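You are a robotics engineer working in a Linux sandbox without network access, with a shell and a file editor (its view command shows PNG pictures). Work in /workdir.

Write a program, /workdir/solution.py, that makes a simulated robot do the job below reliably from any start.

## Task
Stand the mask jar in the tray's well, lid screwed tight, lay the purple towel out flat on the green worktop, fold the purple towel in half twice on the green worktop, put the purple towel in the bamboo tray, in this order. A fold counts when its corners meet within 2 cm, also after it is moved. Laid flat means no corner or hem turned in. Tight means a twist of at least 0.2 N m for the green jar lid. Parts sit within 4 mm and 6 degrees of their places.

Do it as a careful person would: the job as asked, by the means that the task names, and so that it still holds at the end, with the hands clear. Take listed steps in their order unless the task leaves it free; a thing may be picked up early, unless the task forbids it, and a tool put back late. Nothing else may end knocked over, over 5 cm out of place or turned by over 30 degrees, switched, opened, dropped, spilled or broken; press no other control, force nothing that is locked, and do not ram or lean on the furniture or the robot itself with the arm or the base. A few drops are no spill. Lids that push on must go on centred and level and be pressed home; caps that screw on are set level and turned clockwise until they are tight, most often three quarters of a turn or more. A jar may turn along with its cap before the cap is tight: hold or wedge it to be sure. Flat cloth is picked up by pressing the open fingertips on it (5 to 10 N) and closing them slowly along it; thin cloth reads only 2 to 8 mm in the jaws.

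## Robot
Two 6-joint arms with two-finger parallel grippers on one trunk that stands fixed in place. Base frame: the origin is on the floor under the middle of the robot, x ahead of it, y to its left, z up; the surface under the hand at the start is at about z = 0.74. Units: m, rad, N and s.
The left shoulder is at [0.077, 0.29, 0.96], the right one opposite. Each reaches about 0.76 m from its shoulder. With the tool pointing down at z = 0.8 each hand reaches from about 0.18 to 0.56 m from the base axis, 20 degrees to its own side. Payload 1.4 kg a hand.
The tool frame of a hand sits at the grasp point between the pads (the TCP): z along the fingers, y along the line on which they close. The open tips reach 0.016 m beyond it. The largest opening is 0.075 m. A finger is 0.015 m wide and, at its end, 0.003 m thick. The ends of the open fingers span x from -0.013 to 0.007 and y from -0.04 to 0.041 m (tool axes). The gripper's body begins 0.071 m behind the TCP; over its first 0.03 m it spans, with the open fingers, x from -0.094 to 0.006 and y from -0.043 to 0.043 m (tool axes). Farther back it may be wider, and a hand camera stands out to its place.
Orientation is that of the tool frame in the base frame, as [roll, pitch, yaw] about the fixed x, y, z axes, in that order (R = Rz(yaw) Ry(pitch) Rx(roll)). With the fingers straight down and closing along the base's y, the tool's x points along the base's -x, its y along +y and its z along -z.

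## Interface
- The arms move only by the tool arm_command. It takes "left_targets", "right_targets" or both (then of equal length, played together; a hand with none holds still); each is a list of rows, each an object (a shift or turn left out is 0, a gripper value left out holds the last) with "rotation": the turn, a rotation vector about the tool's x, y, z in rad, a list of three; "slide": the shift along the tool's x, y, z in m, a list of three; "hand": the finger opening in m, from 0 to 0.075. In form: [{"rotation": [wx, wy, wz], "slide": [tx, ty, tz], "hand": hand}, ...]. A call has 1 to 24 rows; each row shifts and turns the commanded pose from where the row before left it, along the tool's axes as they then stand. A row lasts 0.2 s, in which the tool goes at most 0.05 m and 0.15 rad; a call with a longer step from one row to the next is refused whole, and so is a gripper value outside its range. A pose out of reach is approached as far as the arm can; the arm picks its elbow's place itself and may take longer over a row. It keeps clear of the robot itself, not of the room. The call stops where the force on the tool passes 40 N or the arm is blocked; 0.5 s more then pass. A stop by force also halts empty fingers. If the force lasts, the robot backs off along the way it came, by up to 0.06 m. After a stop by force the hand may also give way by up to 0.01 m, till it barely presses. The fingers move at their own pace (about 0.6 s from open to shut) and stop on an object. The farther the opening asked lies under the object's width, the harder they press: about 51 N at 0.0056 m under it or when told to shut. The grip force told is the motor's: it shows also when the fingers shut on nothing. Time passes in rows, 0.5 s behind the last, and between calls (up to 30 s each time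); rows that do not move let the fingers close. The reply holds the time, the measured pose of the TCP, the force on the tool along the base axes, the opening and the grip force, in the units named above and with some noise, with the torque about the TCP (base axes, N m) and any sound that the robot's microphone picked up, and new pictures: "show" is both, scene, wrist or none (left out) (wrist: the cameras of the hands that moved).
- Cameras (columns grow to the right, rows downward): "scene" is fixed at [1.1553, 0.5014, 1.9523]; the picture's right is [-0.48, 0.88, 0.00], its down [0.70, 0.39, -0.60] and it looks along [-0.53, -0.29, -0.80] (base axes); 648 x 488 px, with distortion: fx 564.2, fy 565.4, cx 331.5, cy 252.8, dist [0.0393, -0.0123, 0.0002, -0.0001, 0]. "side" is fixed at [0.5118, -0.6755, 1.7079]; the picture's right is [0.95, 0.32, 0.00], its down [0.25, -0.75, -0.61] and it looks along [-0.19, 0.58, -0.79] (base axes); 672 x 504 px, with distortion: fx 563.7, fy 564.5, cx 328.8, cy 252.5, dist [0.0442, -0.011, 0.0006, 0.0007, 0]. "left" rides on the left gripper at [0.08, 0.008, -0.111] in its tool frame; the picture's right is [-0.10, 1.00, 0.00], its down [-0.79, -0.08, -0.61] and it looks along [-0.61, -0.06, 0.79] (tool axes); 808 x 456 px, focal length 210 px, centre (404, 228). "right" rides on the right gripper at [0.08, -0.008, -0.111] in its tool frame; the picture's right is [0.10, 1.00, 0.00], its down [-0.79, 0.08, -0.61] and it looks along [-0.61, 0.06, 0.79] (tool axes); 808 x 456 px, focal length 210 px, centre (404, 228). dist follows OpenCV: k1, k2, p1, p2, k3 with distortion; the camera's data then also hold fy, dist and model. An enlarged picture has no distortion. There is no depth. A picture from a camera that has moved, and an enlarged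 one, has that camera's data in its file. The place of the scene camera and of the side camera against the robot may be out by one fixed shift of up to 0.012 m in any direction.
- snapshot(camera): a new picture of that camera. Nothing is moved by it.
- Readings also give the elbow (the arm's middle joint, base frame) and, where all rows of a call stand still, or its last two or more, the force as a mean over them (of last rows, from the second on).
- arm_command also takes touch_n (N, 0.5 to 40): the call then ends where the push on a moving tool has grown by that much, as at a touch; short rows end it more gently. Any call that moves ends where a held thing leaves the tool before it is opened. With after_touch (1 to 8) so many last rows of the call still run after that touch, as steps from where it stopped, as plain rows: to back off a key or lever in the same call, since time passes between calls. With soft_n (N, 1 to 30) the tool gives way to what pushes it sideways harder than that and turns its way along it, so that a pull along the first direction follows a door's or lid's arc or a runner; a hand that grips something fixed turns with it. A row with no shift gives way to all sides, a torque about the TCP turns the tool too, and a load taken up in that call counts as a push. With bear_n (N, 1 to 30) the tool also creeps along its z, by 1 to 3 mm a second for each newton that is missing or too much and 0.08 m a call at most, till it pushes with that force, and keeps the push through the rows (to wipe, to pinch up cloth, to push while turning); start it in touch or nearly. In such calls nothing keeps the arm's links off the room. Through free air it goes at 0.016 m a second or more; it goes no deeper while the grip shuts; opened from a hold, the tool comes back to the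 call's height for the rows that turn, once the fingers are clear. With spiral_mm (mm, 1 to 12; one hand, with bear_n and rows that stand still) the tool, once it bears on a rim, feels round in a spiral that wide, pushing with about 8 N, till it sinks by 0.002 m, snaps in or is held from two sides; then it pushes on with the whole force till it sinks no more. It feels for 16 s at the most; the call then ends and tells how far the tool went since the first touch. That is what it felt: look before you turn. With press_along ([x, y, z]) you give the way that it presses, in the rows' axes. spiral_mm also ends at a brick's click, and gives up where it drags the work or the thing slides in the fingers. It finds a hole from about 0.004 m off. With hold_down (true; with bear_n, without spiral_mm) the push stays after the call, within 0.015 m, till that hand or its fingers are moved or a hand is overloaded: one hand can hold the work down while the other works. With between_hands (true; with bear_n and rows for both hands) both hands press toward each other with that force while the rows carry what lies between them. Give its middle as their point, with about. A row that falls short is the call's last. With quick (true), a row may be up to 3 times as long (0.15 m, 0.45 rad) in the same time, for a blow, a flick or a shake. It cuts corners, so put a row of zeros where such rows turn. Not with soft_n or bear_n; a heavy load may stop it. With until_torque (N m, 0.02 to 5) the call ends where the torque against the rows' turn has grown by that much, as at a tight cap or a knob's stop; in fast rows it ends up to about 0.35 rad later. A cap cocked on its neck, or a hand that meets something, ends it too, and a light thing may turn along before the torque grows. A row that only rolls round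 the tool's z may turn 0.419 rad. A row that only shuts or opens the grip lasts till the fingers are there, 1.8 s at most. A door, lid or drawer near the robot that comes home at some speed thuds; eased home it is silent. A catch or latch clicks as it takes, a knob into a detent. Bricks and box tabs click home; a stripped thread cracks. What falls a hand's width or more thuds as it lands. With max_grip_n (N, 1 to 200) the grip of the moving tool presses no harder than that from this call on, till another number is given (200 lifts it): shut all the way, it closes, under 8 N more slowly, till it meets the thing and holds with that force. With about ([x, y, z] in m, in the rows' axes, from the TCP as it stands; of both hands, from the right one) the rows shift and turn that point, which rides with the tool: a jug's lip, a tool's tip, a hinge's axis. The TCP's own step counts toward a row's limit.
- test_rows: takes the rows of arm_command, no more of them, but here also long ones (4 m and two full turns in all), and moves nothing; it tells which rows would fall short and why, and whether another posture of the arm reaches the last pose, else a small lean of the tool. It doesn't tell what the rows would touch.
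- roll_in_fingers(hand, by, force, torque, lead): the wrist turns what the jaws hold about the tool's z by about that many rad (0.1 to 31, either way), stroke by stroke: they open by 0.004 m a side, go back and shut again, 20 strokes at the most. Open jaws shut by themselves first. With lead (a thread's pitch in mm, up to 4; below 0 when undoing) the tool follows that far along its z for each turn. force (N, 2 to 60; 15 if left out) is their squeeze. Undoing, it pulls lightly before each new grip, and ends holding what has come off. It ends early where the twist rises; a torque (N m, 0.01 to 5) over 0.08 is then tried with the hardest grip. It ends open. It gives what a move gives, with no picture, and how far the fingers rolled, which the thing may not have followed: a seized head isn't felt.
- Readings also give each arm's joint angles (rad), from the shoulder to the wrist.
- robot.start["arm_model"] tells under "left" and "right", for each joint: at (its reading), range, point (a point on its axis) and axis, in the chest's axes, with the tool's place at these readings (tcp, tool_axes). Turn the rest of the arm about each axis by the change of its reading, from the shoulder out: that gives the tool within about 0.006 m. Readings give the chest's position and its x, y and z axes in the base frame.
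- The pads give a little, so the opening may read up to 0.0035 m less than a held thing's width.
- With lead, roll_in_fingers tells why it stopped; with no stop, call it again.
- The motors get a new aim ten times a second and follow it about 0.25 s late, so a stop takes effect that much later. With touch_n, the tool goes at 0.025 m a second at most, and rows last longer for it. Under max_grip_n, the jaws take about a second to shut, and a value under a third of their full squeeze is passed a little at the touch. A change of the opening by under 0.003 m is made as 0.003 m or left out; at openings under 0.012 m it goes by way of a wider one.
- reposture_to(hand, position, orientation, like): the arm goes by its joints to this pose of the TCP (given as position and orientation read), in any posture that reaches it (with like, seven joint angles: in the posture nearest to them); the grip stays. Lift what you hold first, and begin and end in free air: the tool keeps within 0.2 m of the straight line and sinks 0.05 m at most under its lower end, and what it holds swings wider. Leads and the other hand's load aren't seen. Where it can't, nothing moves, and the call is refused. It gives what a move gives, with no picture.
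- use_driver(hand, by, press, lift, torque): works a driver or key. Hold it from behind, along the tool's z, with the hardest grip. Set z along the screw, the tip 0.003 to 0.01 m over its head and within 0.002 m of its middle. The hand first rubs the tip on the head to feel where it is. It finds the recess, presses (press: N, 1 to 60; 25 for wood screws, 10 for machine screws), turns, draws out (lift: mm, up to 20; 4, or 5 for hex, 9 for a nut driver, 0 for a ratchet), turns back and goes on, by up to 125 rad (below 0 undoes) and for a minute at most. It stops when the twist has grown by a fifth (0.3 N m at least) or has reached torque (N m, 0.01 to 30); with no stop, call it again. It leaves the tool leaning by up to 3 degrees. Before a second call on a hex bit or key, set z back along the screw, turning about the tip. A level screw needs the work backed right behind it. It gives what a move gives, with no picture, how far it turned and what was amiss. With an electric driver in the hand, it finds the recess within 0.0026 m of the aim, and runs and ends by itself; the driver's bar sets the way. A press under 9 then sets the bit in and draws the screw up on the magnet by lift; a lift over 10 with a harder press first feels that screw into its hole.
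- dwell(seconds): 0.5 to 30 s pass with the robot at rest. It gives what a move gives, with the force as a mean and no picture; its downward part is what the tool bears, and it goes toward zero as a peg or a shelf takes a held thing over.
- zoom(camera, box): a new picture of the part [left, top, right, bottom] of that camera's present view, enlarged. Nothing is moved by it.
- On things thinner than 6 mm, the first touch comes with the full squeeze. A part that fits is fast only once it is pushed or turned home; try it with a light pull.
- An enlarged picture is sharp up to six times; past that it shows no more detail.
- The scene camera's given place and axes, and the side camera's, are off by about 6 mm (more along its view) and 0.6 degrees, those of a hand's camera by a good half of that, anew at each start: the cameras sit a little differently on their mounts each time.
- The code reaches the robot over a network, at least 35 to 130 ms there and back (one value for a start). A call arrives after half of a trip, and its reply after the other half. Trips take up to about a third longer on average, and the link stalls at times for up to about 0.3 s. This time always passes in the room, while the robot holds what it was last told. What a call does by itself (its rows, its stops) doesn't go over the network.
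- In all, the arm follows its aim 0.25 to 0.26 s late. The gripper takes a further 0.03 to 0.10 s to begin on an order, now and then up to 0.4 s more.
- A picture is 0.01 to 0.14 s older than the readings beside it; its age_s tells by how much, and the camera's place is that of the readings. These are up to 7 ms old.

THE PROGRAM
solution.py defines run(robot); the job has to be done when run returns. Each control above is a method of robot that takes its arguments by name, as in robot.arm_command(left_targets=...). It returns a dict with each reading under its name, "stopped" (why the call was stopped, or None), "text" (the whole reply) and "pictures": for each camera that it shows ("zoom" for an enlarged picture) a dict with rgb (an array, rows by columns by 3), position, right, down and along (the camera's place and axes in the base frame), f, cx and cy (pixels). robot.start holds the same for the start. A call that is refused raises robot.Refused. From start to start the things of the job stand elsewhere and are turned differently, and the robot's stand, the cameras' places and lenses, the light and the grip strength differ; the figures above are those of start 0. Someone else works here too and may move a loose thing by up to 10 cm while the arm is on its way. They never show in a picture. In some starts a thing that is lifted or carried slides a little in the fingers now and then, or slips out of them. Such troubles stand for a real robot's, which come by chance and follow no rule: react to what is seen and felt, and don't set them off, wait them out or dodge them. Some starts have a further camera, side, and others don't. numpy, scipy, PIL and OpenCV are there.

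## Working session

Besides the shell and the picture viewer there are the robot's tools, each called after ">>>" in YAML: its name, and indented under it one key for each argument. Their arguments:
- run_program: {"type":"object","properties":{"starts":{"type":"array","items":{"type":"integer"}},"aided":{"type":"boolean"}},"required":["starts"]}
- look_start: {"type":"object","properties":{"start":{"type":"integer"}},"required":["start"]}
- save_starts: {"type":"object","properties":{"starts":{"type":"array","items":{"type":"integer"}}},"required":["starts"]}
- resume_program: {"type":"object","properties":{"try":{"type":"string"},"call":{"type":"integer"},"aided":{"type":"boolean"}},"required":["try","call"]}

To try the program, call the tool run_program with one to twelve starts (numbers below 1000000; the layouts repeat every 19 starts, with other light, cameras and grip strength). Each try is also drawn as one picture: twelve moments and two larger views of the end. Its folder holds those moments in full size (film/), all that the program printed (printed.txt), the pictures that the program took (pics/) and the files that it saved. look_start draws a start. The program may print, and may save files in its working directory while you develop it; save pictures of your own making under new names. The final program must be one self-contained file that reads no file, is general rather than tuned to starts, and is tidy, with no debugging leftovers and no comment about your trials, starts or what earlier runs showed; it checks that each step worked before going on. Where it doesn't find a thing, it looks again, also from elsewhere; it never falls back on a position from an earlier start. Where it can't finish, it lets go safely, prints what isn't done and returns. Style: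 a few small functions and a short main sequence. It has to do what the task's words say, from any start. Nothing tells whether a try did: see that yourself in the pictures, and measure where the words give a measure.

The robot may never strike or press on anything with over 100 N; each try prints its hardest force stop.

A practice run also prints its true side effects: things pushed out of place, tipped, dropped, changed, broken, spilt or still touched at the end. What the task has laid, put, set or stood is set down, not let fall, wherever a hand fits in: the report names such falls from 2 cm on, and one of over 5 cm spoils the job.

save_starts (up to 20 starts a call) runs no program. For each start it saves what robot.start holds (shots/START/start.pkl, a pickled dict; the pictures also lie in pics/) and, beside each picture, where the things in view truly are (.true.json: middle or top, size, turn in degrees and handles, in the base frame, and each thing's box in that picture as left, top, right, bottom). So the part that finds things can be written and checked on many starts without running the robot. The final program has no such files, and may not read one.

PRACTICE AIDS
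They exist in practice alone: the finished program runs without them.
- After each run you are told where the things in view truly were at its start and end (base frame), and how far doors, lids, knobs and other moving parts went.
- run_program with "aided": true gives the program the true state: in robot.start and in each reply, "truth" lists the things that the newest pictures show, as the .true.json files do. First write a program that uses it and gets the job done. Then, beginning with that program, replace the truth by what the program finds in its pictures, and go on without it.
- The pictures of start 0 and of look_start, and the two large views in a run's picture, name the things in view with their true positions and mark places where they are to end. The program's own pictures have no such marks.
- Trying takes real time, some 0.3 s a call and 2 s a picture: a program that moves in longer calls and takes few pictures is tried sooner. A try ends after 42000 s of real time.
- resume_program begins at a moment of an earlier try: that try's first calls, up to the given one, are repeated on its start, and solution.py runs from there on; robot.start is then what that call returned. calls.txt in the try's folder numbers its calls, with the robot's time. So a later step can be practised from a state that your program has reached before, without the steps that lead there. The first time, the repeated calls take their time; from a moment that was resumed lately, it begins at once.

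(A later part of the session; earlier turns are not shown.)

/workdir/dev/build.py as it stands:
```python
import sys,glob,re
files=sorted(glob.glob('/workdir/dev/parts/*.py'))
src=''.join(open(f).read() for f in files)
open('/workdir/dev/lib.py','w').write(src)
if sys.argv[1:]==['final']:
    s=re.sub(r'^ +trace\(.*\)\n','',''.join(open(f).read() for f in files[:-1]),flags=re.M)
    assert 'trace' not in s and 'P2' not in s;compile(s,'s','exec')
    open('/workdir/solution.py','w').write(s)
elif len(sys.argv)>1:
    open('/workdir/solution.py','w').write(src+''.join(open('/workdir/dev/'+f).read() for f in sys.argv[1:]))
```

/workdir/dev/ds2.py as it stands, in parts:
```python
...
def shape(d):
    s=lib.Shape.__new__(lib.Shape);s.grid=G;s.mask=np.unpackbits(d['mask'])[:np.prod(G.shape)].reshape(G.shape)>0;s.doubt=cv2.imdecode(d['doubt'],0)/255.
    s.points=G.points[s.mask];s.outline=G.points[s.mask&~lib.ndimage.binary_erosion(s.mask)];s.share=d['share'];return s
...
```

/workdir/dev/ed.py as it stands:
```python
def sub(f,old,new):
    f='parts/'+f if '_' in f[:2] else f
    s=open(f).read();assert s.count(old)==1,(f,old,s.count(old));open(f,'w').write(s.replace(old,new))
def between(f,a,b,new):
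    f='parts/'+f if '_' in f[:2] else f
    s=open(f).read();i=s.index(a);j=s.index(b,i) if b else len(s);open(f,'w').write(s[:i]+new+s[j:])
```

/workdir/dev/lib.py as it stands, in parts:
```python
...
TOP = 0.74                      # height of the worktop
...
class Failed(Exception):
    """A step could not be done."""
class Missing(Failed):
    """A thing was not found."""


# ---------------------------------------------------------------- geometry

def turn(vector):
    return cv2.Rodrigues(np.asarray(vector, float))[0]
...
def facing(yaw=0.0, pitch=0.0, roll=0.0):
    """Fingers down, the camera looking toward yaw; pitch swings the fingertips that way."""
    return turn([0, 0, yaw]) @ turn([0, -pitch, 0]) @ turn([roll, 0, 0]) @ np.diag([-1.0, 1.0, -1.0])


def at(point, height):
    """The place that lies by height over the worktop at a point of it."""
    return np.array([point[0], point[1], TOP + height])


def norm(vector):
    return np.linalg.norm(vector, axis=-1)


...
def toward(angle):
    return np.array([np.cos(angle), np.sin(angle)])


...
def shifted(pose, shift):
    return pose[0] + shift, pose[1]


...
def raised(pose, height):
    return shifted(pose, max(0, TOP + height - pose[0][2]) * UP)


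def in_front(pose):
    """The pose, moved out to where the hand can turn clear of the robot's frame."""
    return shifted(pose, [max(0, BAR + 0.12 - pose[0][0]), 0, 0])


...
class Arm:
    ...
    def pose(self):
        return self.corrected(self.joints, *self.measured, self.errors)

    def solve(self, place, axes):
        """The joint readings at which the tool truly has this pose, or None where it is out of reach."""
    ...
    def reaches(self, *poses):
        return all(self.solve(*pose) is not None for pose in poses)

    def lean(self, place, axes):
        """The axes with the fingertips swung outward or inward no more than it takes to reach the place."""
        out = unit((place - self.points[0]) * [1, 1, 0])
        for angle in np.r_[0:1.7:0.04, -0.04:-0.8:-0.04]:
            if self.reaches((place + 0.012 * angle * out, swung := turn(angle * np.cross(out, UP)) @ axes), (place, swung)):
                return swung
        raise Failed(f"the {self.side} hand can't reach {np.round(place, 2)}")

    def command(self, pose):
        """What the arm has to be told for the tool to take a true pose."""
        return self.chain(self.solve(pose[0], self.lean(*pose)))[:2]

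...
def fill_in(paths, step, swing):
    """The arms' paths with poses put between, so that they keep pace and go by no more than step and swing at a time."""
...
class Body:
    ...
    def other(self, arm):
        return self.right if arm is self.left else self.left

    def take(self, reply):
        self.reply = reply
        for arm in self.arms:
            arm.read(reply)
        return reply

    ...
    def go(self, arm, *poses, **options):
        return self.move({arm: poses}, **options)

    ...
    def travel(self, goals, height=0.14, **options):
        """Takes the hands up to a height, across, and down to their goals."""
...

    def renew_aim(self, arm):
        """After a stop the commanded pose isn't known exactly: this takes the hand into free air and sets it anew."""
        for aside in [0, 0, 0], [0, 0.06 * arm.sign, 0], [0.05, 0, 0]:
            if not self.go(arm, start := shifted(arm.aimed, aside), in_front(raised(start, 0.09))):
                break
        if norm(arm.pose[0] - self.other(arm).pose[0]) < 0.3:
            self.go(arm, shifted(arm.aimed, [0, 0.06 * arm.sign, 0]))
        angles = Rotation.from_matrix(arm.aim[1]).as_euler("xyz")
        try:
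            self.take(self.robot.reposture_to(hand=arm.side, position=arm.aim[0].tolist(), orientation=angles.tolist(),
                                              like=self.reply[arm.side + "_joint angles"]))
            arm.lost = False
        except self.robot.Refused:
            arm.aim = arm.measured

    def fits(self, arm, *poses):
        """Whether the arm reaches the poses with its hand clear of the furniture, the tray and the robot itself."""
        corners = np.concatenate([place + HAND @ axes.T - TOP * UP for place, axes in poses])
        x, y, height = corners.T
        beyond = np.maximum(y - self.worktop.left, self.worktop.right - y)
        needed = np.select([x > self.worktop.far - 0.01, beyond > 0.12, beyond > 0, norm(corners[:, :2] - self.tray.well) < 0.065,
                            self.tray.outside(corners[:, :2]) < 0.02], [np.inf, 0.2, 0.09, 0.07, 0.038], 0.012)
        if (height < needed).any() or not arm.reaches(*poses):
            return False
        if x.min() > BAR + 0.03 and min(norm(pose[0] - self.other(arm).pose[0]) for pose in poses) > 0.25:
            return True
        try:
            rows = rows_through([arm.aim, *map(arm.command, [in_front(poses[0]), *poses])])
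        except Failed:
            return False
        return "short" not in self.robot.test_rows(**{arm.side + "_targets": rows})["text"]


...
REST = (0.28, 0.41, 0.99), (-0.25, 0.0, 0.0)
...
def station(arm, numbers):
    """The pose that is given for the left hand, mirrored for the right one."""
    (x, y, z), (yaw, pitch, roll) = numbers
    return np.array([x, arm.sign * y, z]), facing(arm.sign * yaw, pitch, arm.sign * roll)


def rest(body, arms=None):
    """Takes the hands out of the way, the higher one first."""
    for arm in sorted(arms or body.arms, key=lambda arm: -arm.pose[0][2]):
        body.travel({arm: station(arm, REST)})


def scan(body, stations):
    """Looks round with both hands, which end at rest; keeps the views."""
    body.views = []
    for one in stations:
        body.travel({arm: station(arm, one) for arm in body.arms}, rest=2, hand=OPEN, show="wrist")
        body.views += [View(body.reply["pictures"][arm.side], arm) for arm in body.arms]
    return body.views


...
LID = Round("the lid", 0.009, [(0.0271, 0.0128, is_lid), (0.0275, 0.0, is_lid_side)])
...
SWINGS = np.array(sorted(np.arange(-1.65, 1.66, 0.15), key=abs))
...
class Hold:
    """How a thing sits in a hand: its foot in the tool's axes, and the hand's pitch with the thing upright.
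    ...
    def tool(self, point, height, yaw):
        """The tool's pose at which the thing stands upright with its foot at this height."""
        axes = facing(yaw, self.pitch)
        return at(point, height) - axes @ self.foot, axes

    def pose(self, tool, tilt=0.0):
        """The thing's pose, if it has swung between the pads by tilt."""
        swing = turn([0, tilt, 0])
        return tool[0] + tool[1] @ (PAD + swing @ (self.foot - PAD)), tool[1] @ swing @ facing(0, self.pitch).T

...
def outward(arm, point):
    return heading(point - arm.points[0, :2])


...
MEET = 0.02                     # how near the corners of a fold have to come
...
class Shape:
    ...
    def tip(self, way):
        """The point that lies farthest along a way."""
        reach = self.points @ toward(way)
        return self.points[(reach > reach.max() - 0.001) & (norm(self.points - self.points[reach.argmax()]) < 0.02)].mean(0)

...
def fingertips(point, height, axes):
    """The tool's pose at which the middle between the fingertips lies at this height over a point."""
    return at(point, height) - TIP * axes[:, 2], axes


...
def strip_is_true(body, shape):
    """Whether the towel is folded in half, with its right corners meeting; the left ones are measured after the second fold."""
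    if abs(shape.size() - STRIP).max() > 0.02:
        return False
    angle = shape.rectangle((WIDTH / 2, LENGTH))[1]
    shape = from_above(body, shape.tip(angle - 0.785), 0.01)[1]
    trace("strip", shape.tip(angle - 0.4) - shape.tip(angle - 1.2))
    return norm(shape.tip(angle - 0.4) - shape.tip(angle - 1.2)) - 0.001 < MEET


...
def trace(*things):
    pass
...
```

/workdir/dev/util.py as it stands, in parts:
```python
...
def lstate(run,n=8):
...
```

```bash
cd /workdir/dev; cat > t_.py <<'E'
from util import *
from lib import *
import lib
np.set_printoptions(precision=2,suppress=True,linewidth=150)
b=lstate('133_start332',434);a=b.left
for yaw in (0.61,0.76,0.91):
  for pitch in np.arange(-.6,.81,.1):
    p=fingertips([.293,-.2014],.03,facing(yaw,pitch));j=a.solve(*p)
    if j is None: continue
    path=fill_in({a:[p,raised(p,.14),station(a,REST)]},.035,.13)[a]
    o=''
    for q in path:
        try: o+='.' if a.solve(*q) is not None else 'l' if a.lean(*q) is not None else '?'
        except Failed: o+='X'
    print(yaw,round(pitch,1),j,o)
E
python3 t_.py; grep -n "^  !\|^43[4-9]\|^44[01]" ../runs/133_start332/dev.txt | tail -8 | cut -c1-250; cat $(ls ../runs/133_start332/pics/*left.json | sort -t/ -k5 -n | tail -1) | cut -c1-300
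```

```text
0.76 -0.6 [0.9  1.29 0.74 0.98 1.   1.63] ...l..................
0.76 -0.5 [0.92 1.28 0.71 1.01 1.1  1.65] ...l..................
0.76 -0.4 [0.95 1.27 0.67 1.06 1.2  1.68] ..ll..................
0.76 -0.3 [0.98 1.29 0.61 1.12 1.3  1.7 ] .lll..................
0.91 -0.6 [0.9  1.13 1.07 0.7  1.02 1.82] ......................
0.91 -0.5 [0.93 1.12 1.02 0.77 1.12 1.83] ......................
0.91 -0.4 [0.95 1.13 0.96 0.85 1.22 1.85] ......................
0.91 -0.3 [0.98 1.15 0.88 0.94 1.31 1.87] ......................
0.91 -0.2 [1.01 1.19 0.77 1.04 1.41 1.89] ...l..................
0.91 -0.1 [1.04 1.25 0.61 1.16 1.51 1.92] .lll..................
15:  ! 62 arm_command ['stopped in row 7 (left hand): the held thing left the tool; the commanded pose is now the measured one']
31:  ! 143 arm_command ['stopped in row 11 (left hand): the torque grew by the amount asked; the commanded pose is now the measured one']
135:434 shape 0.551 [[451 -144 3] [284 -239 3] [481 145 3] [292 240 3]] open 0.55 top 32
136:434 edge 0.19 2.09 -1.00 -0.01259
137:434 grip [ 293.  -201.4] 2.41
138:  ! 437 arm_command ["left hand out of reach, approached as far as the arm can: row 2 (row 2: the arm would meet the robot's body; short by 0.008 m and 0.0 rad)"]
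139:441 FAILED the left hand can't reach [ 0.3 -0.1  0.8]
{"position": [0.2187, 0.4432, 1.0997], "right": [0.3727, 0.9247, 0.0779], "down": [0.7013, -0.3357, 0.6289], "along": [0.6077, -0.1798, -0.7735], "f": 209.6, "cx": 404.0, "cy": 228.0, "age_s": 0.044}
```

```bash
cd /workdir/dev; cat > t_.py <<'E'
from util import *
from lib import *
np.set_printoptions(precision=2,suppress=True,linewidth=150)
b=lstate('133_start332',434);a=b.left
for yaw in (3.16,3.31,3.46):
    p=fingertips([.293,-.2014],.075,facing(yaw));j=a.solve(*p)
    try: a.lean(*shifted(p,[0,.06,0]));r='ok'
    except Failed as e: r=e
    print(yaw,j,r)
E
python3 t_.py; n=$(grep -n -m1 "met something" ../runs/133_start335/dev.txt | cut -d: -f1); sed -n "$((n>8?n-8:1)),$((n+5))p" ../runs/133_start335/dev.txt | cut -c1-300; grep -h "^  !" ../runs/133_start*/dev.txt | grep -v "torque grew\|held thing left\|as at a touch\|push" | cut -c1-220; grep -n "settle" parts/d_jar.py
```

```text
3.16 None ok
3.31 None ok
3.46 None ok
15 measure [m1] the jar [475.8 349.    0. ] 0.40 0.91
18 at l [475 348 35] [0.01 0.0 0.13] Fz 1.4 gap 74.9 [473.8 348.7  32. ]
23 hold [m2] the jar [450.7 359.4  20.1] 0.18 0.006599 [-0.2  0.  34.9]
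65 pick the lid -0.36 0.31
68 measure [m3] the lid [179.5 393.7   0. ] 0.15 0.97
71 at l [181 395 19] [-0.34 -0.11 0.31] Fz 0.8 gap 74.9 [181.1 394.3  19.1]
76 hold [m4] the lid [311.9 382.   22.2] 0.20 -0.36 [-4.9 -0.  17.9]
  ! 77 arm_command ['stopped in row 3 (left hand): the force on the tool passed its limit at 40 N (the readings are from after the stop); the commanded pose is now the measured one']
77 FAILED the left hand met something
98 pick the lid 0 0.33
101 measure [m5] the lid [282.2 377.    0. ] 0.23 0.96
104 at l [282 377 19] [0.01 0.01 0.33] Fz 1.3 gap 74.9 [280.4 376.3  19. ]
109 hold [m6] the lid [439.8 413.4  68.6] 0.15 0.0105 [-0.2  0.  18.8]
109 measure [m7] the jar [449.8 360.8   0. ] 0.44 0.86
  ! 573 arm_command ["right hand out of reach, approached as far as the arm can: row 3 (row 3: the arm would meet the robot's body; short by 0.005 m and 0.0 rad)"]
  ! 578 arm_command ["right hand out of reach, approached as far as the arm can: row 3 (row 3: the arm would meet the robot's body; short by 0.004 m and 0.0 rad)"]
  ! 583 arm_command ["right hand out of reach, approached as far as the arm can: row 3 (row 3: the arm would meet the robot's body; short by 0.003 m and 0.0 rad)"]
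  ! 367 arm_command ["right hand out of reach, approached as far as the arm can: row 4 (row 4: the arm would meet the robot's body; short by 0.012 m and 0.0 rad)"]
  ! 372 arm_command ["right hand out of reach, approached as far as the arm can: row 4 (row 4: the arm would meet the robot's body; short by 0.012 m and 0.0 rad)"]
  ! 377 arm_command ["right hand out of reach, approached as far as the arm can: row 4 (row 4: the arm would meet the robot's body; short by 0.012 m and 0.0 rad)"]
  ! 417 arm_command ["left hand out of reach, approached as far as the arm can: row 1 (row 1: the arm can't take that pose from this posture; short by 0.0 m and 0.052 rad)"]
  ! 453 arm_command ['right hand out of reach, approached as far as the arm can: row 9 (row 9: the arm would meet the other arm; short by 0.022 m and 0.105 rad)']
  ! 458 arm_command ['right hand out of reach, approached as far as the arm can: row 3 (row 3: the arm would meet the other arm; short by 0.015 m and 0.017 rad)']
  ! 463 arm_command ['right hand out of reach, approached as far as the arm can: row 3 (row 3: the arm would meet the other arm; short by 0.014 m and 0.0 rad)']
  ! 505 arm_command ["right hand out of reach, approached as far as the arm can: row 1 (row 1: the arm can't take that pose from this posture; short by 0.0 m and 0.07 rad)"]
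  ! 724 arm_command ['right hand out of reach, approached as far as the arm can: row 7 (row 7: the arm would meet the other arm; short by 0.01 m and 0.017 rad)']
  ! 729 arm_command ['right hand out of reach, approached as far as the arm can: row 2 (row 2: the arm would meet the other arm; short by 0.009 m and 0.0 rad)']
  ! 734 arm_command ['right hand out of reach, approached as far as the arm can: row 3 (row 3: the arm would meet the other arm; short by 0.009 m and 0.0 rad)']
  ! 437 arm_command ["left hand out of reach, approached as far as the arm can: row 2 (row 2: the arm would meet the robot's body; short by 0.008 m and 0.0 rad)"]
  ! 182 arm_command ['right hand out of reach, approached as far as the arm can: row 2 (row 2: the arm would meet the other arm; short by 0.016 m and 0.0 rad)']
  ! 289 arm_command ["left hand out of reach, approached as far as the arm can: row 2 (row 2: the arm would meet the robot's body; short by 0.029 m and 0.0 rad)"]
  ! 290 arm_command ["left hand out of reach, approached as far as the arm can: row 1 (row 1: the arm would meet the robot's body; short by 0.025 m and 0.0 rad)"]
  ! 291 arm_command ["left hand out of reach, approached as far as the arm can: row 1 (row 1: the arm would meet the robot's body; short by 0.029 m and 0.0 rad)"]
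  ! 77 arm_command ['stopped in row 3 (left hand): the force on the tool passed its limit at 40 N (the readings are from after the stop); the commanded pose is now the measured one']
105:    body.settle(arm, backed_off(pose, above - 0.015), backed_off(pose, 0.006), pose)
149:    body.settle(arm, hold.tool(point, height - arm.give(point, force), yaw))
157:        body.settle(arm, *(hold.tool(point + shift, target.height + gap, yaw) for gap in (0.009, 0.005, 0.002)))
178:    body.settle(arm, hold.tool(point, 0.006, yaw))
245:    body.settle(arm, *(backed_off((foot + RAISED_JAR.level * UP, axes), by) for by in (0.07, 0.045)))
249:    body.settle(arm, *(backed_off((seen + RAISED_JAR.level * UP, axes), by) for by in (0.02, 0.006, 0)))
281:    body.settle(arm, hold.tool(*MEETING, heading(-start[1][:, 0])))
```

```bash
cd /workdir/dev; cat > t_.py <<'E'
from util import *
from lib import *
np.set_printoptions(precision=2,suppress=True,linewidth=150)
b=lstate('133_start332',434);a=b.left;pt=np.array([.293,-.2014]);n=0
for _,pitch,yaw in sorted((abs(l)+.8*abs(s),l,2.41+s) for l in np.arange(-.6,.81,.1) for s in np.arange(-1.8,1.81,.15)):
    axes=facing(yaw,pitch)
    if not a.reaches(*((at(pt+by*toward(outward(a,pt)),h),axes) for by,h in((.01,.05),(0,.018)))): continue
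    p=raised(fingertips(pt,.03,axes),.09)
    try: a.lean(*shifted(p,[0,.06,0]));r='ok'
    except Failed as e: r=e
    print(round(yaw,2),round(pitch,1),a.solve(*p),r);n+=1
    if n>5: break
E
python3 t_.py; sed -n 1,200p parts/d_jar.py
```

```text
3.01 -0.4 [ 1.34  1.    1.03  0.88  1.97 -2.  ] the left hand can't reach [ 0.29 -0.14  0.83]
3.16 -0.3 [ 1.32  1.15  0.68  1.14  1.89 -1.86] ok
3.01 -0.5 [ 1.36  0.97  1.11  0.78  2.07 -1.99] the left hand can't reach [ 0.29 -0.14  0.83]
3.16 -0.4 [ 1.35  1.12  0.78  1.06  1.99 -1.83] ok
3.01 -0.6 [ 1.39  0.96  1.19  0.69  2.17 -1.98] ok
3.16 -0.5 [ 1.37  1.1   0.86  0.99  2.09 -1.81] ok


# ---------------------------------------------------------------- the jar

PAD = np.array([-0.002, 0.0, 0.01])          # the middle of the fingertips' pads, in the tool's axes
LID_SET = 0.042                              # height of the lid's lower edge as it lies on the neck
WELL_FLOOR = 0.005
MEETING = np.array([0.35, 0.24]), 0.17       # where, and how high, both hands hold the jar
SIDE_START = at([0.3, -0.05], 0.22), facing(1.15, 0.8)
SWINGS = np.array(sorted(np.arange(-1.65, 1.66, 0.15), key=abs))
PITCHES = np.arange(-0.72, 0.85, 0.12)
TIGHT = 0.4                                  # the twist at which the lid is left


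class Hold:
    """How a thing sits in a hand: its foot in the tool's axes, and the hand's pitch with the thing upright.
    others are the places of the round things that it has to keep clear of."""

    def __init__(self, thing, pitch, others=()):
        self.thing, self.pitch, self.others = thing, pitch, others
        self.foot = PAD - thing.level * facing(0, pitch)[2]

    def tool(self, point, height, yaw):
        """The tool's pose at which the thing stands upright with its foot at this height."""
        axes = facing(yaw, self.pitch)
        return at(point, height) - axes @ self.foot, axes

    def pose(self, tool, tilt=0.0):
        """The thing's pose, if it has swung between the pads by tilt."""
        swing = turn([0, tilt, 0])
        return tool[0] + tool[1] @ (PAD + swing @ (self.foot - PAD)), tool[1] @ swing @ facing(0, self.pitch).T

    def note(self, tool, pose):
        up = pose[1][:, 2] @ tool[1]
        self.foot, self.pitch = (pose[0] - tool[0]) @ tool[1] * [1, 0, 1], np.arctan2(-up[0], -up[2])


def holds_round(arm):
    return 0.048 < arm.gap < 0.058


def outward(arm, point):
    return heading(point - arm.points[0, :2])


def yaws(body, arm, hold, point, height, spare=0.0):
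    """The yaws at which the hand can set its thing down at a point, or by spare beyond it; the most outward first."""
    point = point + spare * toward(outward(arm, point))
    for yaw in outward(arm, point) + SWINGS:
        if body.fits(arm, hold.tool(point, height + 0.04, yaw), hold.tool(point, height, yaw)):
            yield yaw


def can_set(*how):
    return next(yaws(*how), None) is not None


def choose(choices, what):
    for choice in choices:
        return choice
    raise Failed(f"no way was found to {what}")


def can_take(body, arm, hold, point, yaw):
    """Whether the hand can come down on a thing at a point, or a little off it, and see it as it does."""
    poses = [hold.tool(point + spare * toward(outward(arm, point)), 0, yaw) for spare in (-0.008, 0.012)]
    in_sight = poses[0][0][0] + poses[0][1][0] @ (CAMERA - 0.03 * UP) > BAR
    return in_sight and all(body.fits(arm, shifted(backed_off(pose, 0.05), 0.04 * UP), pose) for pose in poses)


def holds(body, arm, thing, point, goal, others):
    """The holds and yaws that serve at the point and at the goal: first the upright ones with room for the fingers."""
    angles = outward(arm, point) + SWINGS
    across = 0.042 * toward(angles + np.pi / 2).T
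    room = np.minimum(*clearance(body, np.array([point + across, point - across]), others))
    costs = 60 * np.maximum(0, 0.016 - room) + 0.05 * abs(SWINGS)
    pitches = [pitch for pitch in PITCHES if abs(pitch - 0.2) < 0.7 and can_set(body, arm, Hold(thing, pitch), *goal, 0.015)]
    for _, pitch, yaw in sorted((abs(pitch) + cost, pitch, yaw) for pitch in pitches for cost, yaw in zip(costs, angles)):
        if can_take(body, arm, hold := Hold(thing, pitch, others), point, yaw):
            yield hold, yaw


def check_hold(body, arm, hold, view=None):
    """Looks how the thing sits in the fingers now."""
    if not holds_round(arm):
        raise Failed(f"{hold.thing.name} isn't in the hand")
    tool = arm.pose
    place, axes = hold.pose(tool)
    view = view or look(body, arm, place + 1.5 * hold.thing.points @ axes.T)
    tilts = np.r_[0:0.1:0.025, -0.025:-0.1:-0.025, 0.1:0.5:0.05, -0.1:-0.5:-0.05]
    pose, _ = match(view, hold.thing, [hold.pose(tool, tilt) for tilt in tilts], tool[1].T[::2], 0.008, ~view.clear, doubt=7)
    trace("hold", view, hold.thing, pose, _, hold.pitch, hold.foot)
    hold.note(tool, pose)
    trace("held", hold.pitch, hold.foot)
    return pose


def close_on(body, arm, hold, point, yaw):
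    """Finds a thing from just above it, and shuts the fingers on it."""
    thing = hold.thing
    above = (thing.height - thing.level + 0.025) / np.cos(hold.pitch)
    body.travel({arm: backed_off(hold.tool(point, 0, yaw), above)}, height=0.12, hand=OPEN, rest=2)
    point = measure(look(body, arm, surroundings(point, thing.height)), thing, point)
    pose = hold.tool(point, 0, yaw)
    body.settle(arm, backed_off(pose, above - 0.015), backed_off(pose, 0.006), pose)
    trace("at", arm, pose)
    hold.note(arm.pose, (at(point, 0), np.eye(3)))
    body.grip([arm], 0)
    if not holds_round(arm):
        raise Failed(f"the fingers missed {thing.name}")
    return point


def lift(body, arm, hold, point, yaw):
    trace("pick", hold.thing.name, hold.pitch, yaw)
    point = close_on(body, arm, hold, point, yaw)
    arm.load = hold, point
    if body.go(arm, hold.tool(point, 0.025, yaw), step=0.015) or not holds_round(arm):
        raise Failed(f"{hold.thing.name} slipped out of the fingers")


def pick(body, arm, thing, point, goal, others=()):
    hold, yaw = choose(holds(body, arm, thing, point, goal, others), f"take {thing.name}")
    lift(body, arm, hold, point, yaw)
    return hold


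def carry(body, arm, hold, point, height, yaw):
    """Takes a held thing to hover at a point, no higher than what lies on the way demands."""
    way, goal = np.linspace(hold.pose(arm.pose)[0][:2], point, 30), hold.tool(point, height, yaw)
    over = 0.1 if clearance(body, way, tray=False).min() < 0.03 else 0.065 if clearance(body, way, hold.others).min() < 0.06 else 0.025
    body.travel({arm: goal}, height=goal[0][2] - TOP - height + over, step=0.025, rest=2)


def align(body, arm, hold, target, point, yaw):
    """Brings a held thing just over a target, after a look past it at the target; gives where that is."""
    height = target.height + 0.02
    past = next(point + by * toward(yaw) for by in (0.05, 0.035, 0.02, 0)
                if by == 0 or body.fits(arm, hold.tool(point + by * toward(yaw), height, yaw)))
    carry(body, arm, hold, past, height, yaw)
    view = look(body, arm, np.r_[surroundings(point, target.height), surroundings(past, height + hold.thing.height)])
    point = measure(view, target, point, hidden=outline(view, hold.thing, check_hold(body, arm, hold, view)))
    body.go(arm, hold.tool(point, height, yaw), step=0.02)
    return point


def press(body, arm, hold, point, height, yaw, force):
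    """Lowers a held thing onto its seat; gives how far above the seat it stays."""
    body.settle(arm, hold.tool(point, height - arm.give(point, force), yaw))
    return hold.pose(arm.pose)[0][2] - TOP - height


def seat(body, arm, hold, target, point, height, yaw):
    """Lowers a held thing into its seat in a target; where it stays on the rim, tries round about."""
    point = align(body, arm, hold, target, point, yaw) - 0.001 * toward(outward(arm, point))
    for shift in (0, *(0.0025 * toward(yaw + sixth * np.pi / 3) for sixth in (3, 0, 2, 5, 1, 4))):
        body.settle(arm, *(hold.tool(point + shift, target.height + gap, yaw) for gap in (0.009, 0.005, 0.002)))
        above = press(body, arm, hold, point + shift, height, yaw, 3)
        trace("seat", target.name, above, hold.pose(arm.pose)[0][:2] - point)
        if above < (target.height - height) / 2:
            arm.load = None
            return hold.pose(arm.pose)[0][:2]
    raise Failed(f"{hold.thing.name} did not go home")


def let_go(body, arm):
    """Takes the push off a thing, opens the fingers and draws them off it."""
    body.go(arm, arm.pose)
    body.grip([arm], OPEN)
    arm.load = None
    body.go(arm, backed_off(arm.aimed, 0.045))


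def set_down(body, arm, hold, point):
    yaw = choose(yaws(body, arm, hold, point, 0), f"set {hold.thing.name} down")
    carry(body, arm, hold, point, 0.02, yaw)
    check_hold(body, arm, hold)
    body.settle(arm, hold.tool(point, 0.006, yaw))
    press(body, arm, hold, point, 0, yaw, 3)
    let_go(body, arm)


def feel_down(body, arm, hold, point):
    """Lowers a thing whose place in the fingers is in doubt till it rests, and lets go."""
    yaw = choose(yaws(body, arm, hold, point, 0), f"set {hold.thing.name} down")
    body.go(arm, raised(arm.aimed, 0.08))
    carry(body, arm, hold, point, 0.045, yaw)
    for height in np.arange(0.03, -0.06, -0.005):
        if body.go(arm, hold.tool(point, height, yaw)) or (arm.pose[0] - arm.aimed[0])[2] > 0.005:
            break
    let_go(body, arm)


def free_spot(body, cost, others=()):
    """The place on the worktop with room for the jar and the fingers that costs least."""
    places = Grid((0.28, -0.3), (0.6, 0.5), 0.01).points.reshape(-1, 2)
    room = np.minimum(clearance(body, places, others), body.worktop.room(places))
    return places[np.argmin(cost(places) + 20 * np.maximum(0, 0.06 - room))]
```

```bash
cd /workdir; cat > solution.py <<'E'
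import numpy as np, cv2
def run(robot):
    print(robot.start["text"][:900])
    ims=[]
    for cam in ("scene","side"):
        try: p=robot.snapshot(camera=cam)["pictures"][cam]
        except Exception as e: print(e); continue
        X=np.array([0.37,0.37,0.79])-p["position"];u=p["cx"]+p["f"]*(X@p["right"])/(X@p["along"]);v=p["cy"]+p["f"]*(X@p["down"])/(X@p["along"])
        H,W=p["rgb"].shape[:2];u=np.clip(u,80,W-80);v=np.clip(v,60,H-60)
        ims.append(robot.zoom(camera=cam,box=[int(u-80),int(v-60),int(u+80),int(v+60)])["pictures"]["zoom"]["rgb"])
    ims.append(robot.snapshot(camera="left")["pictures"]["left"]["rgb"][::-1,::-1])
    cv2.imwrite("stop.png",np.hstack([cv2.resize(i,(int(i.shape[1]*340/i.shape[0]),340)) for i in ims])[...,::-1])
E
```

```text
(no output)
```

>>> resume_program:
  try: "133_start335"
  call: 77

```text
start 335: the program ran to its end; ended at 78 s after 5 calls; force stops 1, the hardest at 40 N; side effects: fa lid is still touched; picture: runs/134_start335/film.png
truly, at the start (base frame, m): mask jar middle [0.484, 0.354, 0.764], turned 58.0 degrees; green jar lid middle [0.19, 0.397, 0.747], turned -4.0 degrees; purple towel middle [0.372, 0.141, 0.764], its own corners [[0.296, 0.06, 0.743], [0.467, 0.053, 0.743], [0.499, 0.21, 0.747], [0.288, 0.091, 0.762]], 26% lying open; green worktop top [0.435, 0.038, 0.74], turned -90.0 degrees; tray top [0.301, -0.298, 0.745], turned -90.0 degrees; bamboo tray middle [0.337, -0.298, 0.753], turned -90.0 degrees; tester wipe middle [0.404, 0.567, 0.804], its own corners [[0.373, 0.6, 0.803], [0.375, 0.54, 0.803], [0.435, 0.534, 0.803], [0.433, 0.594, 0.803]], 100% lying open; compact lid middle [0.305, 0.62, 0.814], turned to -0.0 degrees (shut 0.0, open 115.0); blush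 compact middle [0.305, 0.62, 0.805], turned -90.0 degrees; stray mascara middle [0.395, 0.68, 0.86], turned 0.0 degrees
truly, at the end (base frame, m): mask jar middle [0.459, 0.363, 0.764], turned 59.0 degrees; green jar lid middle [0.321, 0.385, 0.763], turned -4.0 degrees; purple towel middle [0.372, 0.141, 0.764], its own corners [[0.296, 0.06, 0.743], [0.467, 0.053, 0.743], [0.499, 0.21, 0.747], [0.288, 0.091, 0.762]], 26% lying open; green worktop top [0.435, 0.038, 0.74], turned -90.0 degrees; tray top [0.301, -0.298, 0.745], turned -90.0 degrees; tester wipe middle [0.404, 0.567, 0.804], its own corners [[0.373, 0.6, 0.803], [0.375, 0.54, 0.803], [0.435, 0.534, 0.803], [0.433, 0.594, 0.803]], 100% lying open; blush compact middle [0.305, 0.62, 0.805], turned -90.0 degrees; compact lid middle [0.305, 0.62, 0.814], turned to -0.0 degrees (shut 0.0, open 115.0); bamboo tray middle [0.337, -0.298, 0.753], turned -90.0 degrees; pink scent flask middle [0.275, -0.583, 0.774], turned -85.0 degrees; atomiser pump middle [0.425, -0.603, 0.782], turned -90.0 degrees; stray mascara middle [0.395, 0.68, 0.86], turned 0.0 degrees; purple scent flask middle [0.291, -0.653, 0.774], turned -87.0 degrees; glass cloth middle [0.538, 0.638, 0.803], its own corners [[0.459, 0.71, 0.804], [0.467, 0.562, 0.803], [0.614, 0.567, 0.803], [0.606, 0.715, 0.803]], 100% lying open; atomiser pump middle [0.425, -0.653, 0.782], turned -90.0 degrees; tester brush middle [0.338, 0.737, 0.808], turned 86.0 degrees
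truly, parts that move: compact lid turns from 0 (shut) to 115 (open) degrees: -0 at the start, -0 to -0 on the way, -0 at the end
t: 77.3
left_position: [0.3193, 0.3888, 0.7719]
left_orientation: [3.058, -0.347, -2.741]
left_wrist_force: [0.7, -0.5, -0.7]
left_wrist_torque: [-0.02, 0.04, 0.04]
left_finger_gap: 0.0541
left_grip_force: 60.3
left_joint angles: [-0.312, 0.785, 0.0, 1.735, 0.974, 1.623, 0.084]
left_elbow: [0.257, 0.3632, 1.147]
right_position: [0.2954, -0.4106, 0.9901]
right_orientation: [-3.115, 0.037, -2.902]
right_wrist_force: [0.8, 0.2, 0.5]
right_wrist_torque: [-0.01, 0.02, 0.01]
right_finger_gap: 0.0749
right_grip_force: 0.0
right_joint angles: [-0.346, 0.049, 0.0, 1.731, 1.318, 1.571, -0.583]
right_elbow: [0.091, -0.3111, 1.2239]
left joints allow a turn about the tool's z of: [2.269, -1.92]
chest position: [0.0, 0.0, 0.96]
chest axes: [[1.0, 0.0, 0.0], [0.0, 1.0, 0.0], [0.0, 0.0, 1.0]]
stops so far: 1, the hardest at 40 N
stopped in row 3 (left hand): the force on the tool passed its limit at 40
```

```bash
cd /workdir/dev; python3 build.py final; ls -d ../runs/134*; cp ../runs/134*/stop.png ../pics/m.png
```

```text
../runs/134_start335
```

View /workdir/pics/m.png

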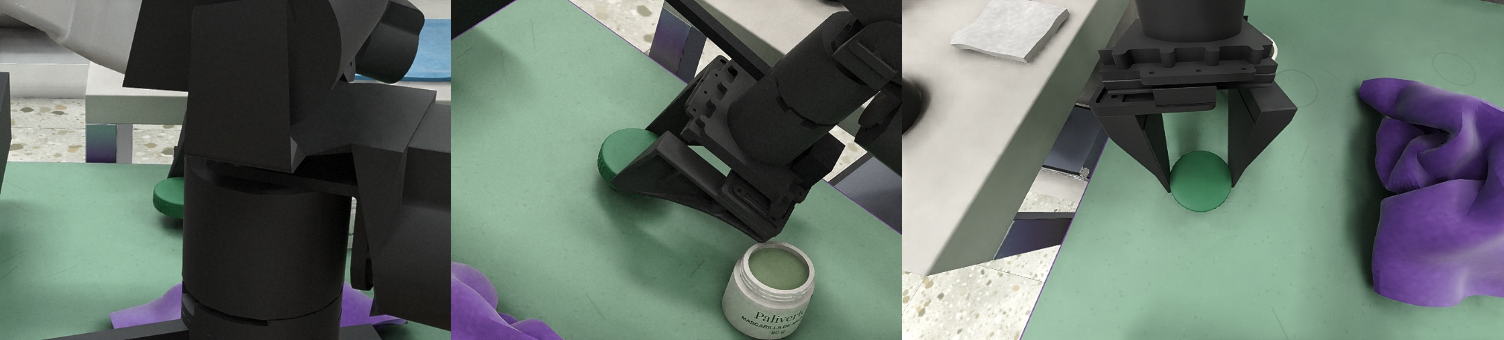

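```bash
cd /workdir/dev; grep -c "trace\|truth" ../solution.py; wc -l ../solution.py; sed -n 200,421p parts/d_jar.py
```

```text
0
1870 ../solution.py

def outside_zone(body, places, margin=0.0):
    """How far places lie outside the zone in which the left hand can turn freely while it points down."""
    distance = norm(places - body.left.points[0, :2])
    beyond = np.maximum.reduce([distance - 0.41, 0.29 - places[..., 0], places[..., 1] - body.worktop.left + 0.045])
    return np.maximum(0, beyond + margin)


def twist(body, arm, centre, angle, **options):
    """Turns the hand clockwise about the upright through centre, by the angle or as far as it can."""
    poses, (place, axes) = [], arm.aimed
    for swing in (turn(-part * UP) for part in np.sign(angle) * np.arange(0.12, abs(angle) + 0.01, 0.12)):
        pose = at(centre, 0) + swing @ (place - at(centre, 0)), swing @ axes
        if not body.fits(arm, shifted(pose, (arm.pose[0] - place) * UP)):
            break
        poses.append(pose)
    return 0.12 * len(poses), body.go(arm, *poses, **options)


def put_lid_on(body, lid, jar):
    """Sets the lid on the neck and turns it till the jar, pressed on the worktop, turns along."""
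    arm = body.left
    hold = pick(body, arm, LID, lid, (jar, LID_SET), [jar])
    yaw = choose(sorted(yaws(body, arm, hold, jar, LID_SET, 0.01), reverse=True), "set the lid on")
    jar = seat(body, arm, hold, OPEN_JAR, jar, LID_SET, yaw)
    press(body, arm, hold, jar, LID_SET, yaw, 10)
    turned = twist(body, arm, jar, 3)[0]
    trace("turned", turned, arm)
    while turned < 5:
        jar = hold.pose(arm.pose)[0][:2]
        let_go(body, arm)
        hold = Hold(SHUT_JAR, 0.0)
        yaw = choose(sorted(yaws(body, arm, hold, jar, 0, 0.01), reverse=True), "turn the lid")
        jar = close_on(body, arm, hold, jar, yaw)
        press(body, arm, hold, jar, 0, yaw, 14)
        turned += max(1, twist(body, arm, jar, 3)[0])
        trace("turned", turned, arm)
    let_go(body, arm)


def steady_jar(body, hold):
    """The right hand takes the jar's body from the side, while the left one holds it by the lid."""
    arm, foot = body.right, hold.pose(body.left.pose)[0]
    height, axes = foot[2] - TOP, facing(1.15, np.pi / 2)
    body.travel({arm: SIDE_START}, hand=OPEN, rest=0)
    body.settle(arm, *(backed_off((foot + RAISED_JAR.level * UP, axes), by) for by in (0.07, 0.045)))
    view = look(body, arm, surroundings(foot, height + 0.06, height))
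    seen = match(view, RAISED_JAR, [(foot, np.eye(3))], axes.T[:2], 0.012, ~view.clear, doubt=2)[0][0]
    trace("measure", view, RAISED_JAR, (seen, np.eye(3)), seen - foot)
    body.settle(arm, *(backed_off((seen + RAISED_JAR.level * UP, axes), by) for by in (0.02, 0.006, 0)))
    body.grip([arm], 0)
    trace("side", arm, body.left)
    if not holds_round(arm):
        raise Failed("the right hand missed the jar")
    body.move({arm: [arm.pose] for arm in body.arms}, rest=2)


def draw_away(body):
    """The right hand lets go of the jar's body and leaves."""
    arm = body.right
    body.grip([arm], OPEN)
    body.go(arm, backed_off(arm.aimed, 0.07), SIDE_START, station(arm, REST))


def twist_felt(body):
    return (body.reply["left_wrist_torque"][2] - body.reply["right_wrist_torque"][2]) / 2


def screw_home(body, hold):
    """One stroke of the left hand against the right one; gives whether the lid is tight."""
    arm, start = body.left, body.left.aimed
    trace("stroke", arm, body.right)
    if twist(body, arm, hold.pose(arm.aimed)[0], 2.2, step=0.02, until_torque=0.25)[1]:
        for _ in range(12):
            trace("tight", twist_felt(body), arm, body.right)
            if twist_felt(body) > TIGHT:
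                return True
            body.send({arm: [{"rotation": [0, 0, 0.05]}, {}]})
            arm.aim = arm.aim[0], arm.aim[1] @ turn([0, 0, 0.05])
    body.grip([arm], OPEN)
    body.go(arm, start)
    body.settle(arm, hold.tool(*MEETING, heading(-start[1][:, 0])))
    body.grip([arm], 0)
    return False


def tighten(body, jar):
    """Lifts the jar by its lid and screws that tight against the other hand; gives how the jar is then held."""
    arm = body.left
    hold = pick(body, arm, SHUT_JAR, jar, MEETING)
    carry(body, arm, hold, *MEETING, 1.3)
    check_hold(body, arm, hold)
    steady_jar(body, hold)
    tight = any(screw_home(body, hold) for _ in range(4))
    draw_away(body)
    check_hold(body, arm, hold)
    if not tight:
        raise Failed("the lid did not get tight")
    return hold


def shared_spot(body):
    return free_spot(body, lambda places: np.maximum(*(norm(places - arm.points[0, :2]) for arm in body.arms)))


def move(body, thing, point, goal, others=()):
    set_down(body, body.left, pick(body, body.left, thing, point, (goal, 0), others), goal)


def bring_near(body, thing, point, others=()):
    move(body, thing, point, free_spot(body, lambda places: 8 * outside_zone(body, places, 0.015) + norm(places - point), others), others)


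def stand_in_well(body, jar, well):
    arm = body.right
    hold = pick(body, arm, SHUT_JAR, jar, (well, WELL_FLOOR))
    seat(body, arm, hold, WELL, well, WELL_FLOOR, choose(yaws(body, arm, hold, well, WELL_FLOOR, 0.008), "reach the well"))
    let_go(body, arm)


def glimpse_lid(body, views=None):
    """About where the closed jar's lid is, however the jar lies."""
    if (lid := spot(body, is_lid, 0.04, 0.08, views)) is None:
        raise Missing("the jar was not found")
    return lid


def closer_look(body, arm, lid):
    """Looks closely at the closed jar; gives it as it stands or lies, and where."""
    body.travel({arm: (at(lid, 0.12), facing(outward(arm, lid)))}, rest=2)
    lid = glimpse_lid(body, [look(body, arm, [at(lid + 0.1 * corner, 0.04) for corner in CORNERS])])
    view = look(body, arm, [at(lid + 0.07 * corner, height) for corner in CORNERS for height in (0, 0.07)])
    tips = [(0, 0, 0), (np.pi, 0, 0)] + [(*(np.pi / 2 * toward(way)), 0) for way in np.radians(np.arange(0, 360, 12))]
    lifts = np.array([0.002, 0.016, 0.03]) + WELL_FLOOR * (body.tray.outside(lid) < 0)
    things = [Round("the fallen jar", 0.026, JAR_EDGES, tipped=tip, lift=lift) for tip in tips for lift in lifts]
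    fits = [match(view, thing, [(at(lid, 0) - 0.02 * thing.axis * [1, 1, 0], np.eye(3))], np.eye(3)[:2], 0.022, ~view.clear) for thing in things]
    best = np.argmax([score - thing.level for thing, (_, score) in zip(things, fits)])
    trace("measure", view, things[best], *fits[best], things[best].axis / 1e3, things[best].level)
    return things[best], fits[best][0][0][:2]


def stand_up(body, arm, thing, point):
    """Tips a fallen jar back on its foot or, where the hand can't swing so far there, first brings it nearer."""
    goal = free_spot(body, lambda places: abs(norm(places - arm.points[0, :2]) - 0.31) + 0.2 * norm(places - point))
    ends = np.array([pitch for pitch in PITCHES if can_set(body, arm, Hold(thing, pitch), goal, 0)] + [0])
    if abs(thing.axis[2]) < 0.5:
        swings = {heading(thing.axis) + quarter * np.pi / 2: np.pi / 2 * np.cos(quarter * np.pi / 2) for quarter in range(4)}
    else:
        swings = {outward(arm, point) + swing: np.pi / 2 * (thing.axis[2] < 0) for swing in SWINGS}
    tries = [(2 + abs(pitch), yaw, pitch, pitch) for yaw in swings for pitch in ends]
    tries += [(abs(end - pitch - swing), yaw, pitch, end) for yaw, swing in swings.items() for pitch in PITCHES for end in ends
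              if abs(swing) > 1 and abs(end - pitch - swing) < 0.5]
    yaw, pitch, end = choose((how for _, *how in sorted(tries) if can_take(body, arm, Hold(thing, how[1]), point, how[0])), "take the fallen jar")
    trace("right", yaw, pitch, end, goal)
    lift(body, arm, Hold(thing, pitch), point, yaw)
    feel_down(body, arm, Hold(thing, end), goal)


def at_well(body, jar):
    return norm(jar - body.tray.well) < 0.025


def standing_jar(body):
    """Where the closed jar stands. If it has fallen, it is put right, and None is given."""
    jar = spot(body, is_lid, 0.047, 0.62)
    if jar is not None and not body.troubled and (body.tray.outside(jar) > 0 or at_well(body, jar)):
        return jar
    lid = glimpse_lid(body) if jar is None else jar
    arm = body.left if lid[1] > 0 else body.right
    thing, point = closer_look(body, arm, lid)
    body.troubled = thing.axis[2] < 0.5 or thing.level > 0.038
    return stand_up(body, arm, thing, point) if body.troubled else point


def closing_step(body, jar):
    lid, body.tight = spot_lid(body), False
    if lid is None:
        raise Missing("the lid was not found")
    if outside_zone(body, jar):
        bring_near(body, OPEN_JAR, jar, [lid])
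    elif outside_zone(body, lid, -0.07):
        bring_near(body, LID, lid, [jar])
    else:
        put_lid_on(body, lid, jar)


def placing_step(body, jar):
    shared = shared_spot(body)
    if not body.tight and outside_zone(body, jar, -0.02):
        bring_near(body, SHUT_JAR, jar)
    elif not body.tight:
        hold, body.tight = tighten(body, jar), True
        set_down(body, body.left, hold, shared if can_set(body, body.left, hold, shared, 0) else jar)
    elif norm(jar - body.right.points[0, :2]) > norm(shared - body.right.points[0, :2]) + 0.03 and jar[1] > 0:
        move(body, SHUT_JAR, jar, shared)
    else:
        stand_in_well(body, jar, body.tray.well)


def jar_step(body):
    """Looks where the jar and its lid are and takes the next step; gives whether the closed jar stands in the well."""
    look_round(body)
    if (jar := spot_open_jar(body)) is not None:
        closing_step(body, jar)
    elif (jar := standing_jar(body)) is not None:
        trace("step", jar, jar - body.tray.well)
        if body.tight and at_well(body, jar):
            return True
        placing_step(body, jar)
    return False


def put_back(body):
    """After a mishap: sets down on a free spot what a hand still carries, and opens the hands."""
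    if abs(body.right.pose[1][2, 2]) < 0.5:
        draw_away(body)
    for arm in body.arms:
        if arm.load and holds_round(arm):
            hold, point = arm.load
            feel_down(body, arm, hold, free_spot(body, lambda places: norm(places - point) + 0.5 * norm(places - arm.points[0, :2]), hold.others))
        elif arm.pose[0][2] < TOP + 0.1:
            let_go(body, arm)
```

```bash
cd /workdir/dev; cp -r parts parts_133; cat > e_.py <<'E'
from ed import *
A="a_motion.py"
sub(A,'''    """A thing was not found."""
''','''    """A thing was not found."""


class Unreachable(Failed):
    """An arm can't take a pose."""
''')
sub(A,'''raise Failed(f"the {self.side} hand can't reach''','''raise Unreachable(f"the {self.side} hand can't reach''')
between(A,"    def renew_aim(","    def fits(",'''    def renew_aim(self, arm):
        """After a stop the commanded pose isn't known exactly: this takes the hand into free air and sets it anew."""
        for aside in [0, 0, 0], [0, 0.06 * arm.sign, 0], [0.05, 0, 0]:
            with suppress(Unreachable):
                if not self.go(arm, start := shifted(arm.aimed, aside), in_front(raised(start, 0.09))):
                    break
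        if norm(arm.pose[0] - self.other(arm).pose[0]) < 0.3:
            with suppress(Unreachable):
                self.go(arm, shifted(arm.aimed, [0, 0.06 * arm.sign, 0]))
        self.by_joints(arm, arm.aim, arm.joints)

    def by_joints(self, arm, aim, like):
        """Sets the commanded pose outright; the arm goes there by its joints, in the posture most like the given one."""
        angles = Rotation.from_matrix(aim[1]).as_euler("xyz")
        try:
            self.take(self.robot.reposture_to(hand=arm.side, position=aim[0].tolist(), orientation=angles.tolist(),
                                              like=np.insert(like, 2, 0).tolist()))
            arm.aim, arm.lost = aim, False
        except self.robot.Refused:
            arm.aim, arm.lost = arm.measured, True

''')
between("b_vision.py","def rest(","def scan(",'''def rest(body, arms=None):
    """Takes the hands out of the way, the higher one first; by their joints, if no straight way leads there."""
    for arm in sorted(arms or body.arms, key=lambda arm: -arm.pose[0][2]):
        goal = station(arm, REST)
        try:
            body.travel({arm: goal})
        except Unreachable:
            body.renew_aim(arm)
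            body.by_joints(arm, arm.command(goal), arm.solve(*goal))


''')
J="d_jar.py"
sub(J,"LID_SET = 0.042 ","""BACK = np.array([[x, y, z] for x, z in ((-0.055, -0.027), (-0.096, -0.07))
                 for y in (-0.045, 0, 0.045)])                # the fingers' slanting backs and the edge of the gripper's body
LID_SET = 0.042 """)
sub(J,"    def note(self, tool, pose):",'''    def brushes(self, point, height, yaw):
        """Whether the back of the hand would come near one of the other round things."""
        place, axes = self.tool(point, height, yaw)
        back = place + BACK @ axes.T
        return any(((norm(back[:, :2] - other) < 0.042) & (back[:, 2] < TOP + 0.062)).any() for other in self.others)

    def note(self, tool, pose):''')
sub(J,'''or by spare beyond it; the most outward first."""
    point = point + spare * toward(outward(arm, point))
    for yaw in outward(arm, point) + SWINGS:
''','''or by spare beyond it; the clear and outward ones first."""
    point = point + spare * toward(outward(arm, point))
    for yaw in sorted(outward(arm, point) + SWINGS, key=lambda yaw: hold.brushes(point, height, yaw)):
''')
sub(J,'''    for _, pitch, yaw in sorted((abs(pitch) + cost, pitch, yaw) for pitch in pitches for cost, yaw in zip(costs, angles)):
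''','''    for _, pitch, yaw in sorted((abs(pitch) + cost + 0.5 * Hold(thing, pitch, others).brushes(point, 0, yaw), pitch, yaw)
                                for pitch in pitches for cost, yaw in zip(costs, angles)):
''')
F="f_fold.py"
sub(F,'''    trace("strip", shape.tip(angle - 0.4) - shape.tip(angle - 1.2))
    return norm(shape.tip(angle - 0.4) - shape.tip(angle - 1.2)) - 0.001 < MEET''','''    trace("strip", shape.tip(angle - 0.3) - shape.tip(angle - 1.2))
    return norm(shape.tip(angle - 0.3) - shape.tip(angle - 1.2)) - 0.002 < MEET''')
E
python3 e_.py; python3 build.py final; python3 lint.py; cat > t_.py <<'E'
from util import *
from lib import *
np.set_printoptions(precision=2,suppress=True,linewidth=150)
h=Hold(LID,-0.36,[np.array([.4507,.3594])]);p=np.array([.312,.382])
print([(round(y,2),h.brushes(p,0,y)) for y in 0.37+SWINGS[:9]])
E
python3 t_.py; grep -n "def find_state" -A12 harness.py | cut -c1-200
```

```text
unused globals ['run']
unused attrs set()
send UNDEFINED {'refusal'}
calibrate long 61
persist UNDEFINED {'mishap'}
1895 lines; >130: 17 max 146 functions 198
[(np.float64(0.37), True), (np.float64(0.52), False), (np.float64(0.22), True), (np.float64(0.67), False), (np.float64(0.07), True), (np.float64(0.82), False), (np.float64(-0.08), True), (np.float64(0.97), False), (np.float64(-0.23), True)]
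219:def find_state(robot):
220-    import glob
221-    if robot.start['t']==0: return None
222-    j=np.r_[np.array(robot.start['left_joint angles'])[JOINTS],np.array(robot.start['right_joint angles'])[JOINTS]]
223-    for f in sorted(glob.glob('/workdir/runs/0[5-9]*/state_*.pkl')+glob.glob('/workdir/runs/[1-9]*/state_*.pkl')):
224-        try: st=pickle.load(open(f,'rb'))
225-        except Exception: continue
226-        if abs(np.r_[st['arms'][0]['joints'],st['arms'][1]['joints']]-j).max()<1e-6: say('from',f);return f
227-    raise RuntimeError('no state')
228-_begin=begin
229-def begin(*a):
230-    if len(a)==1: a=(a[0],find_state(a[0]))
231-    b=_begin(*a);TR['b']=b
```

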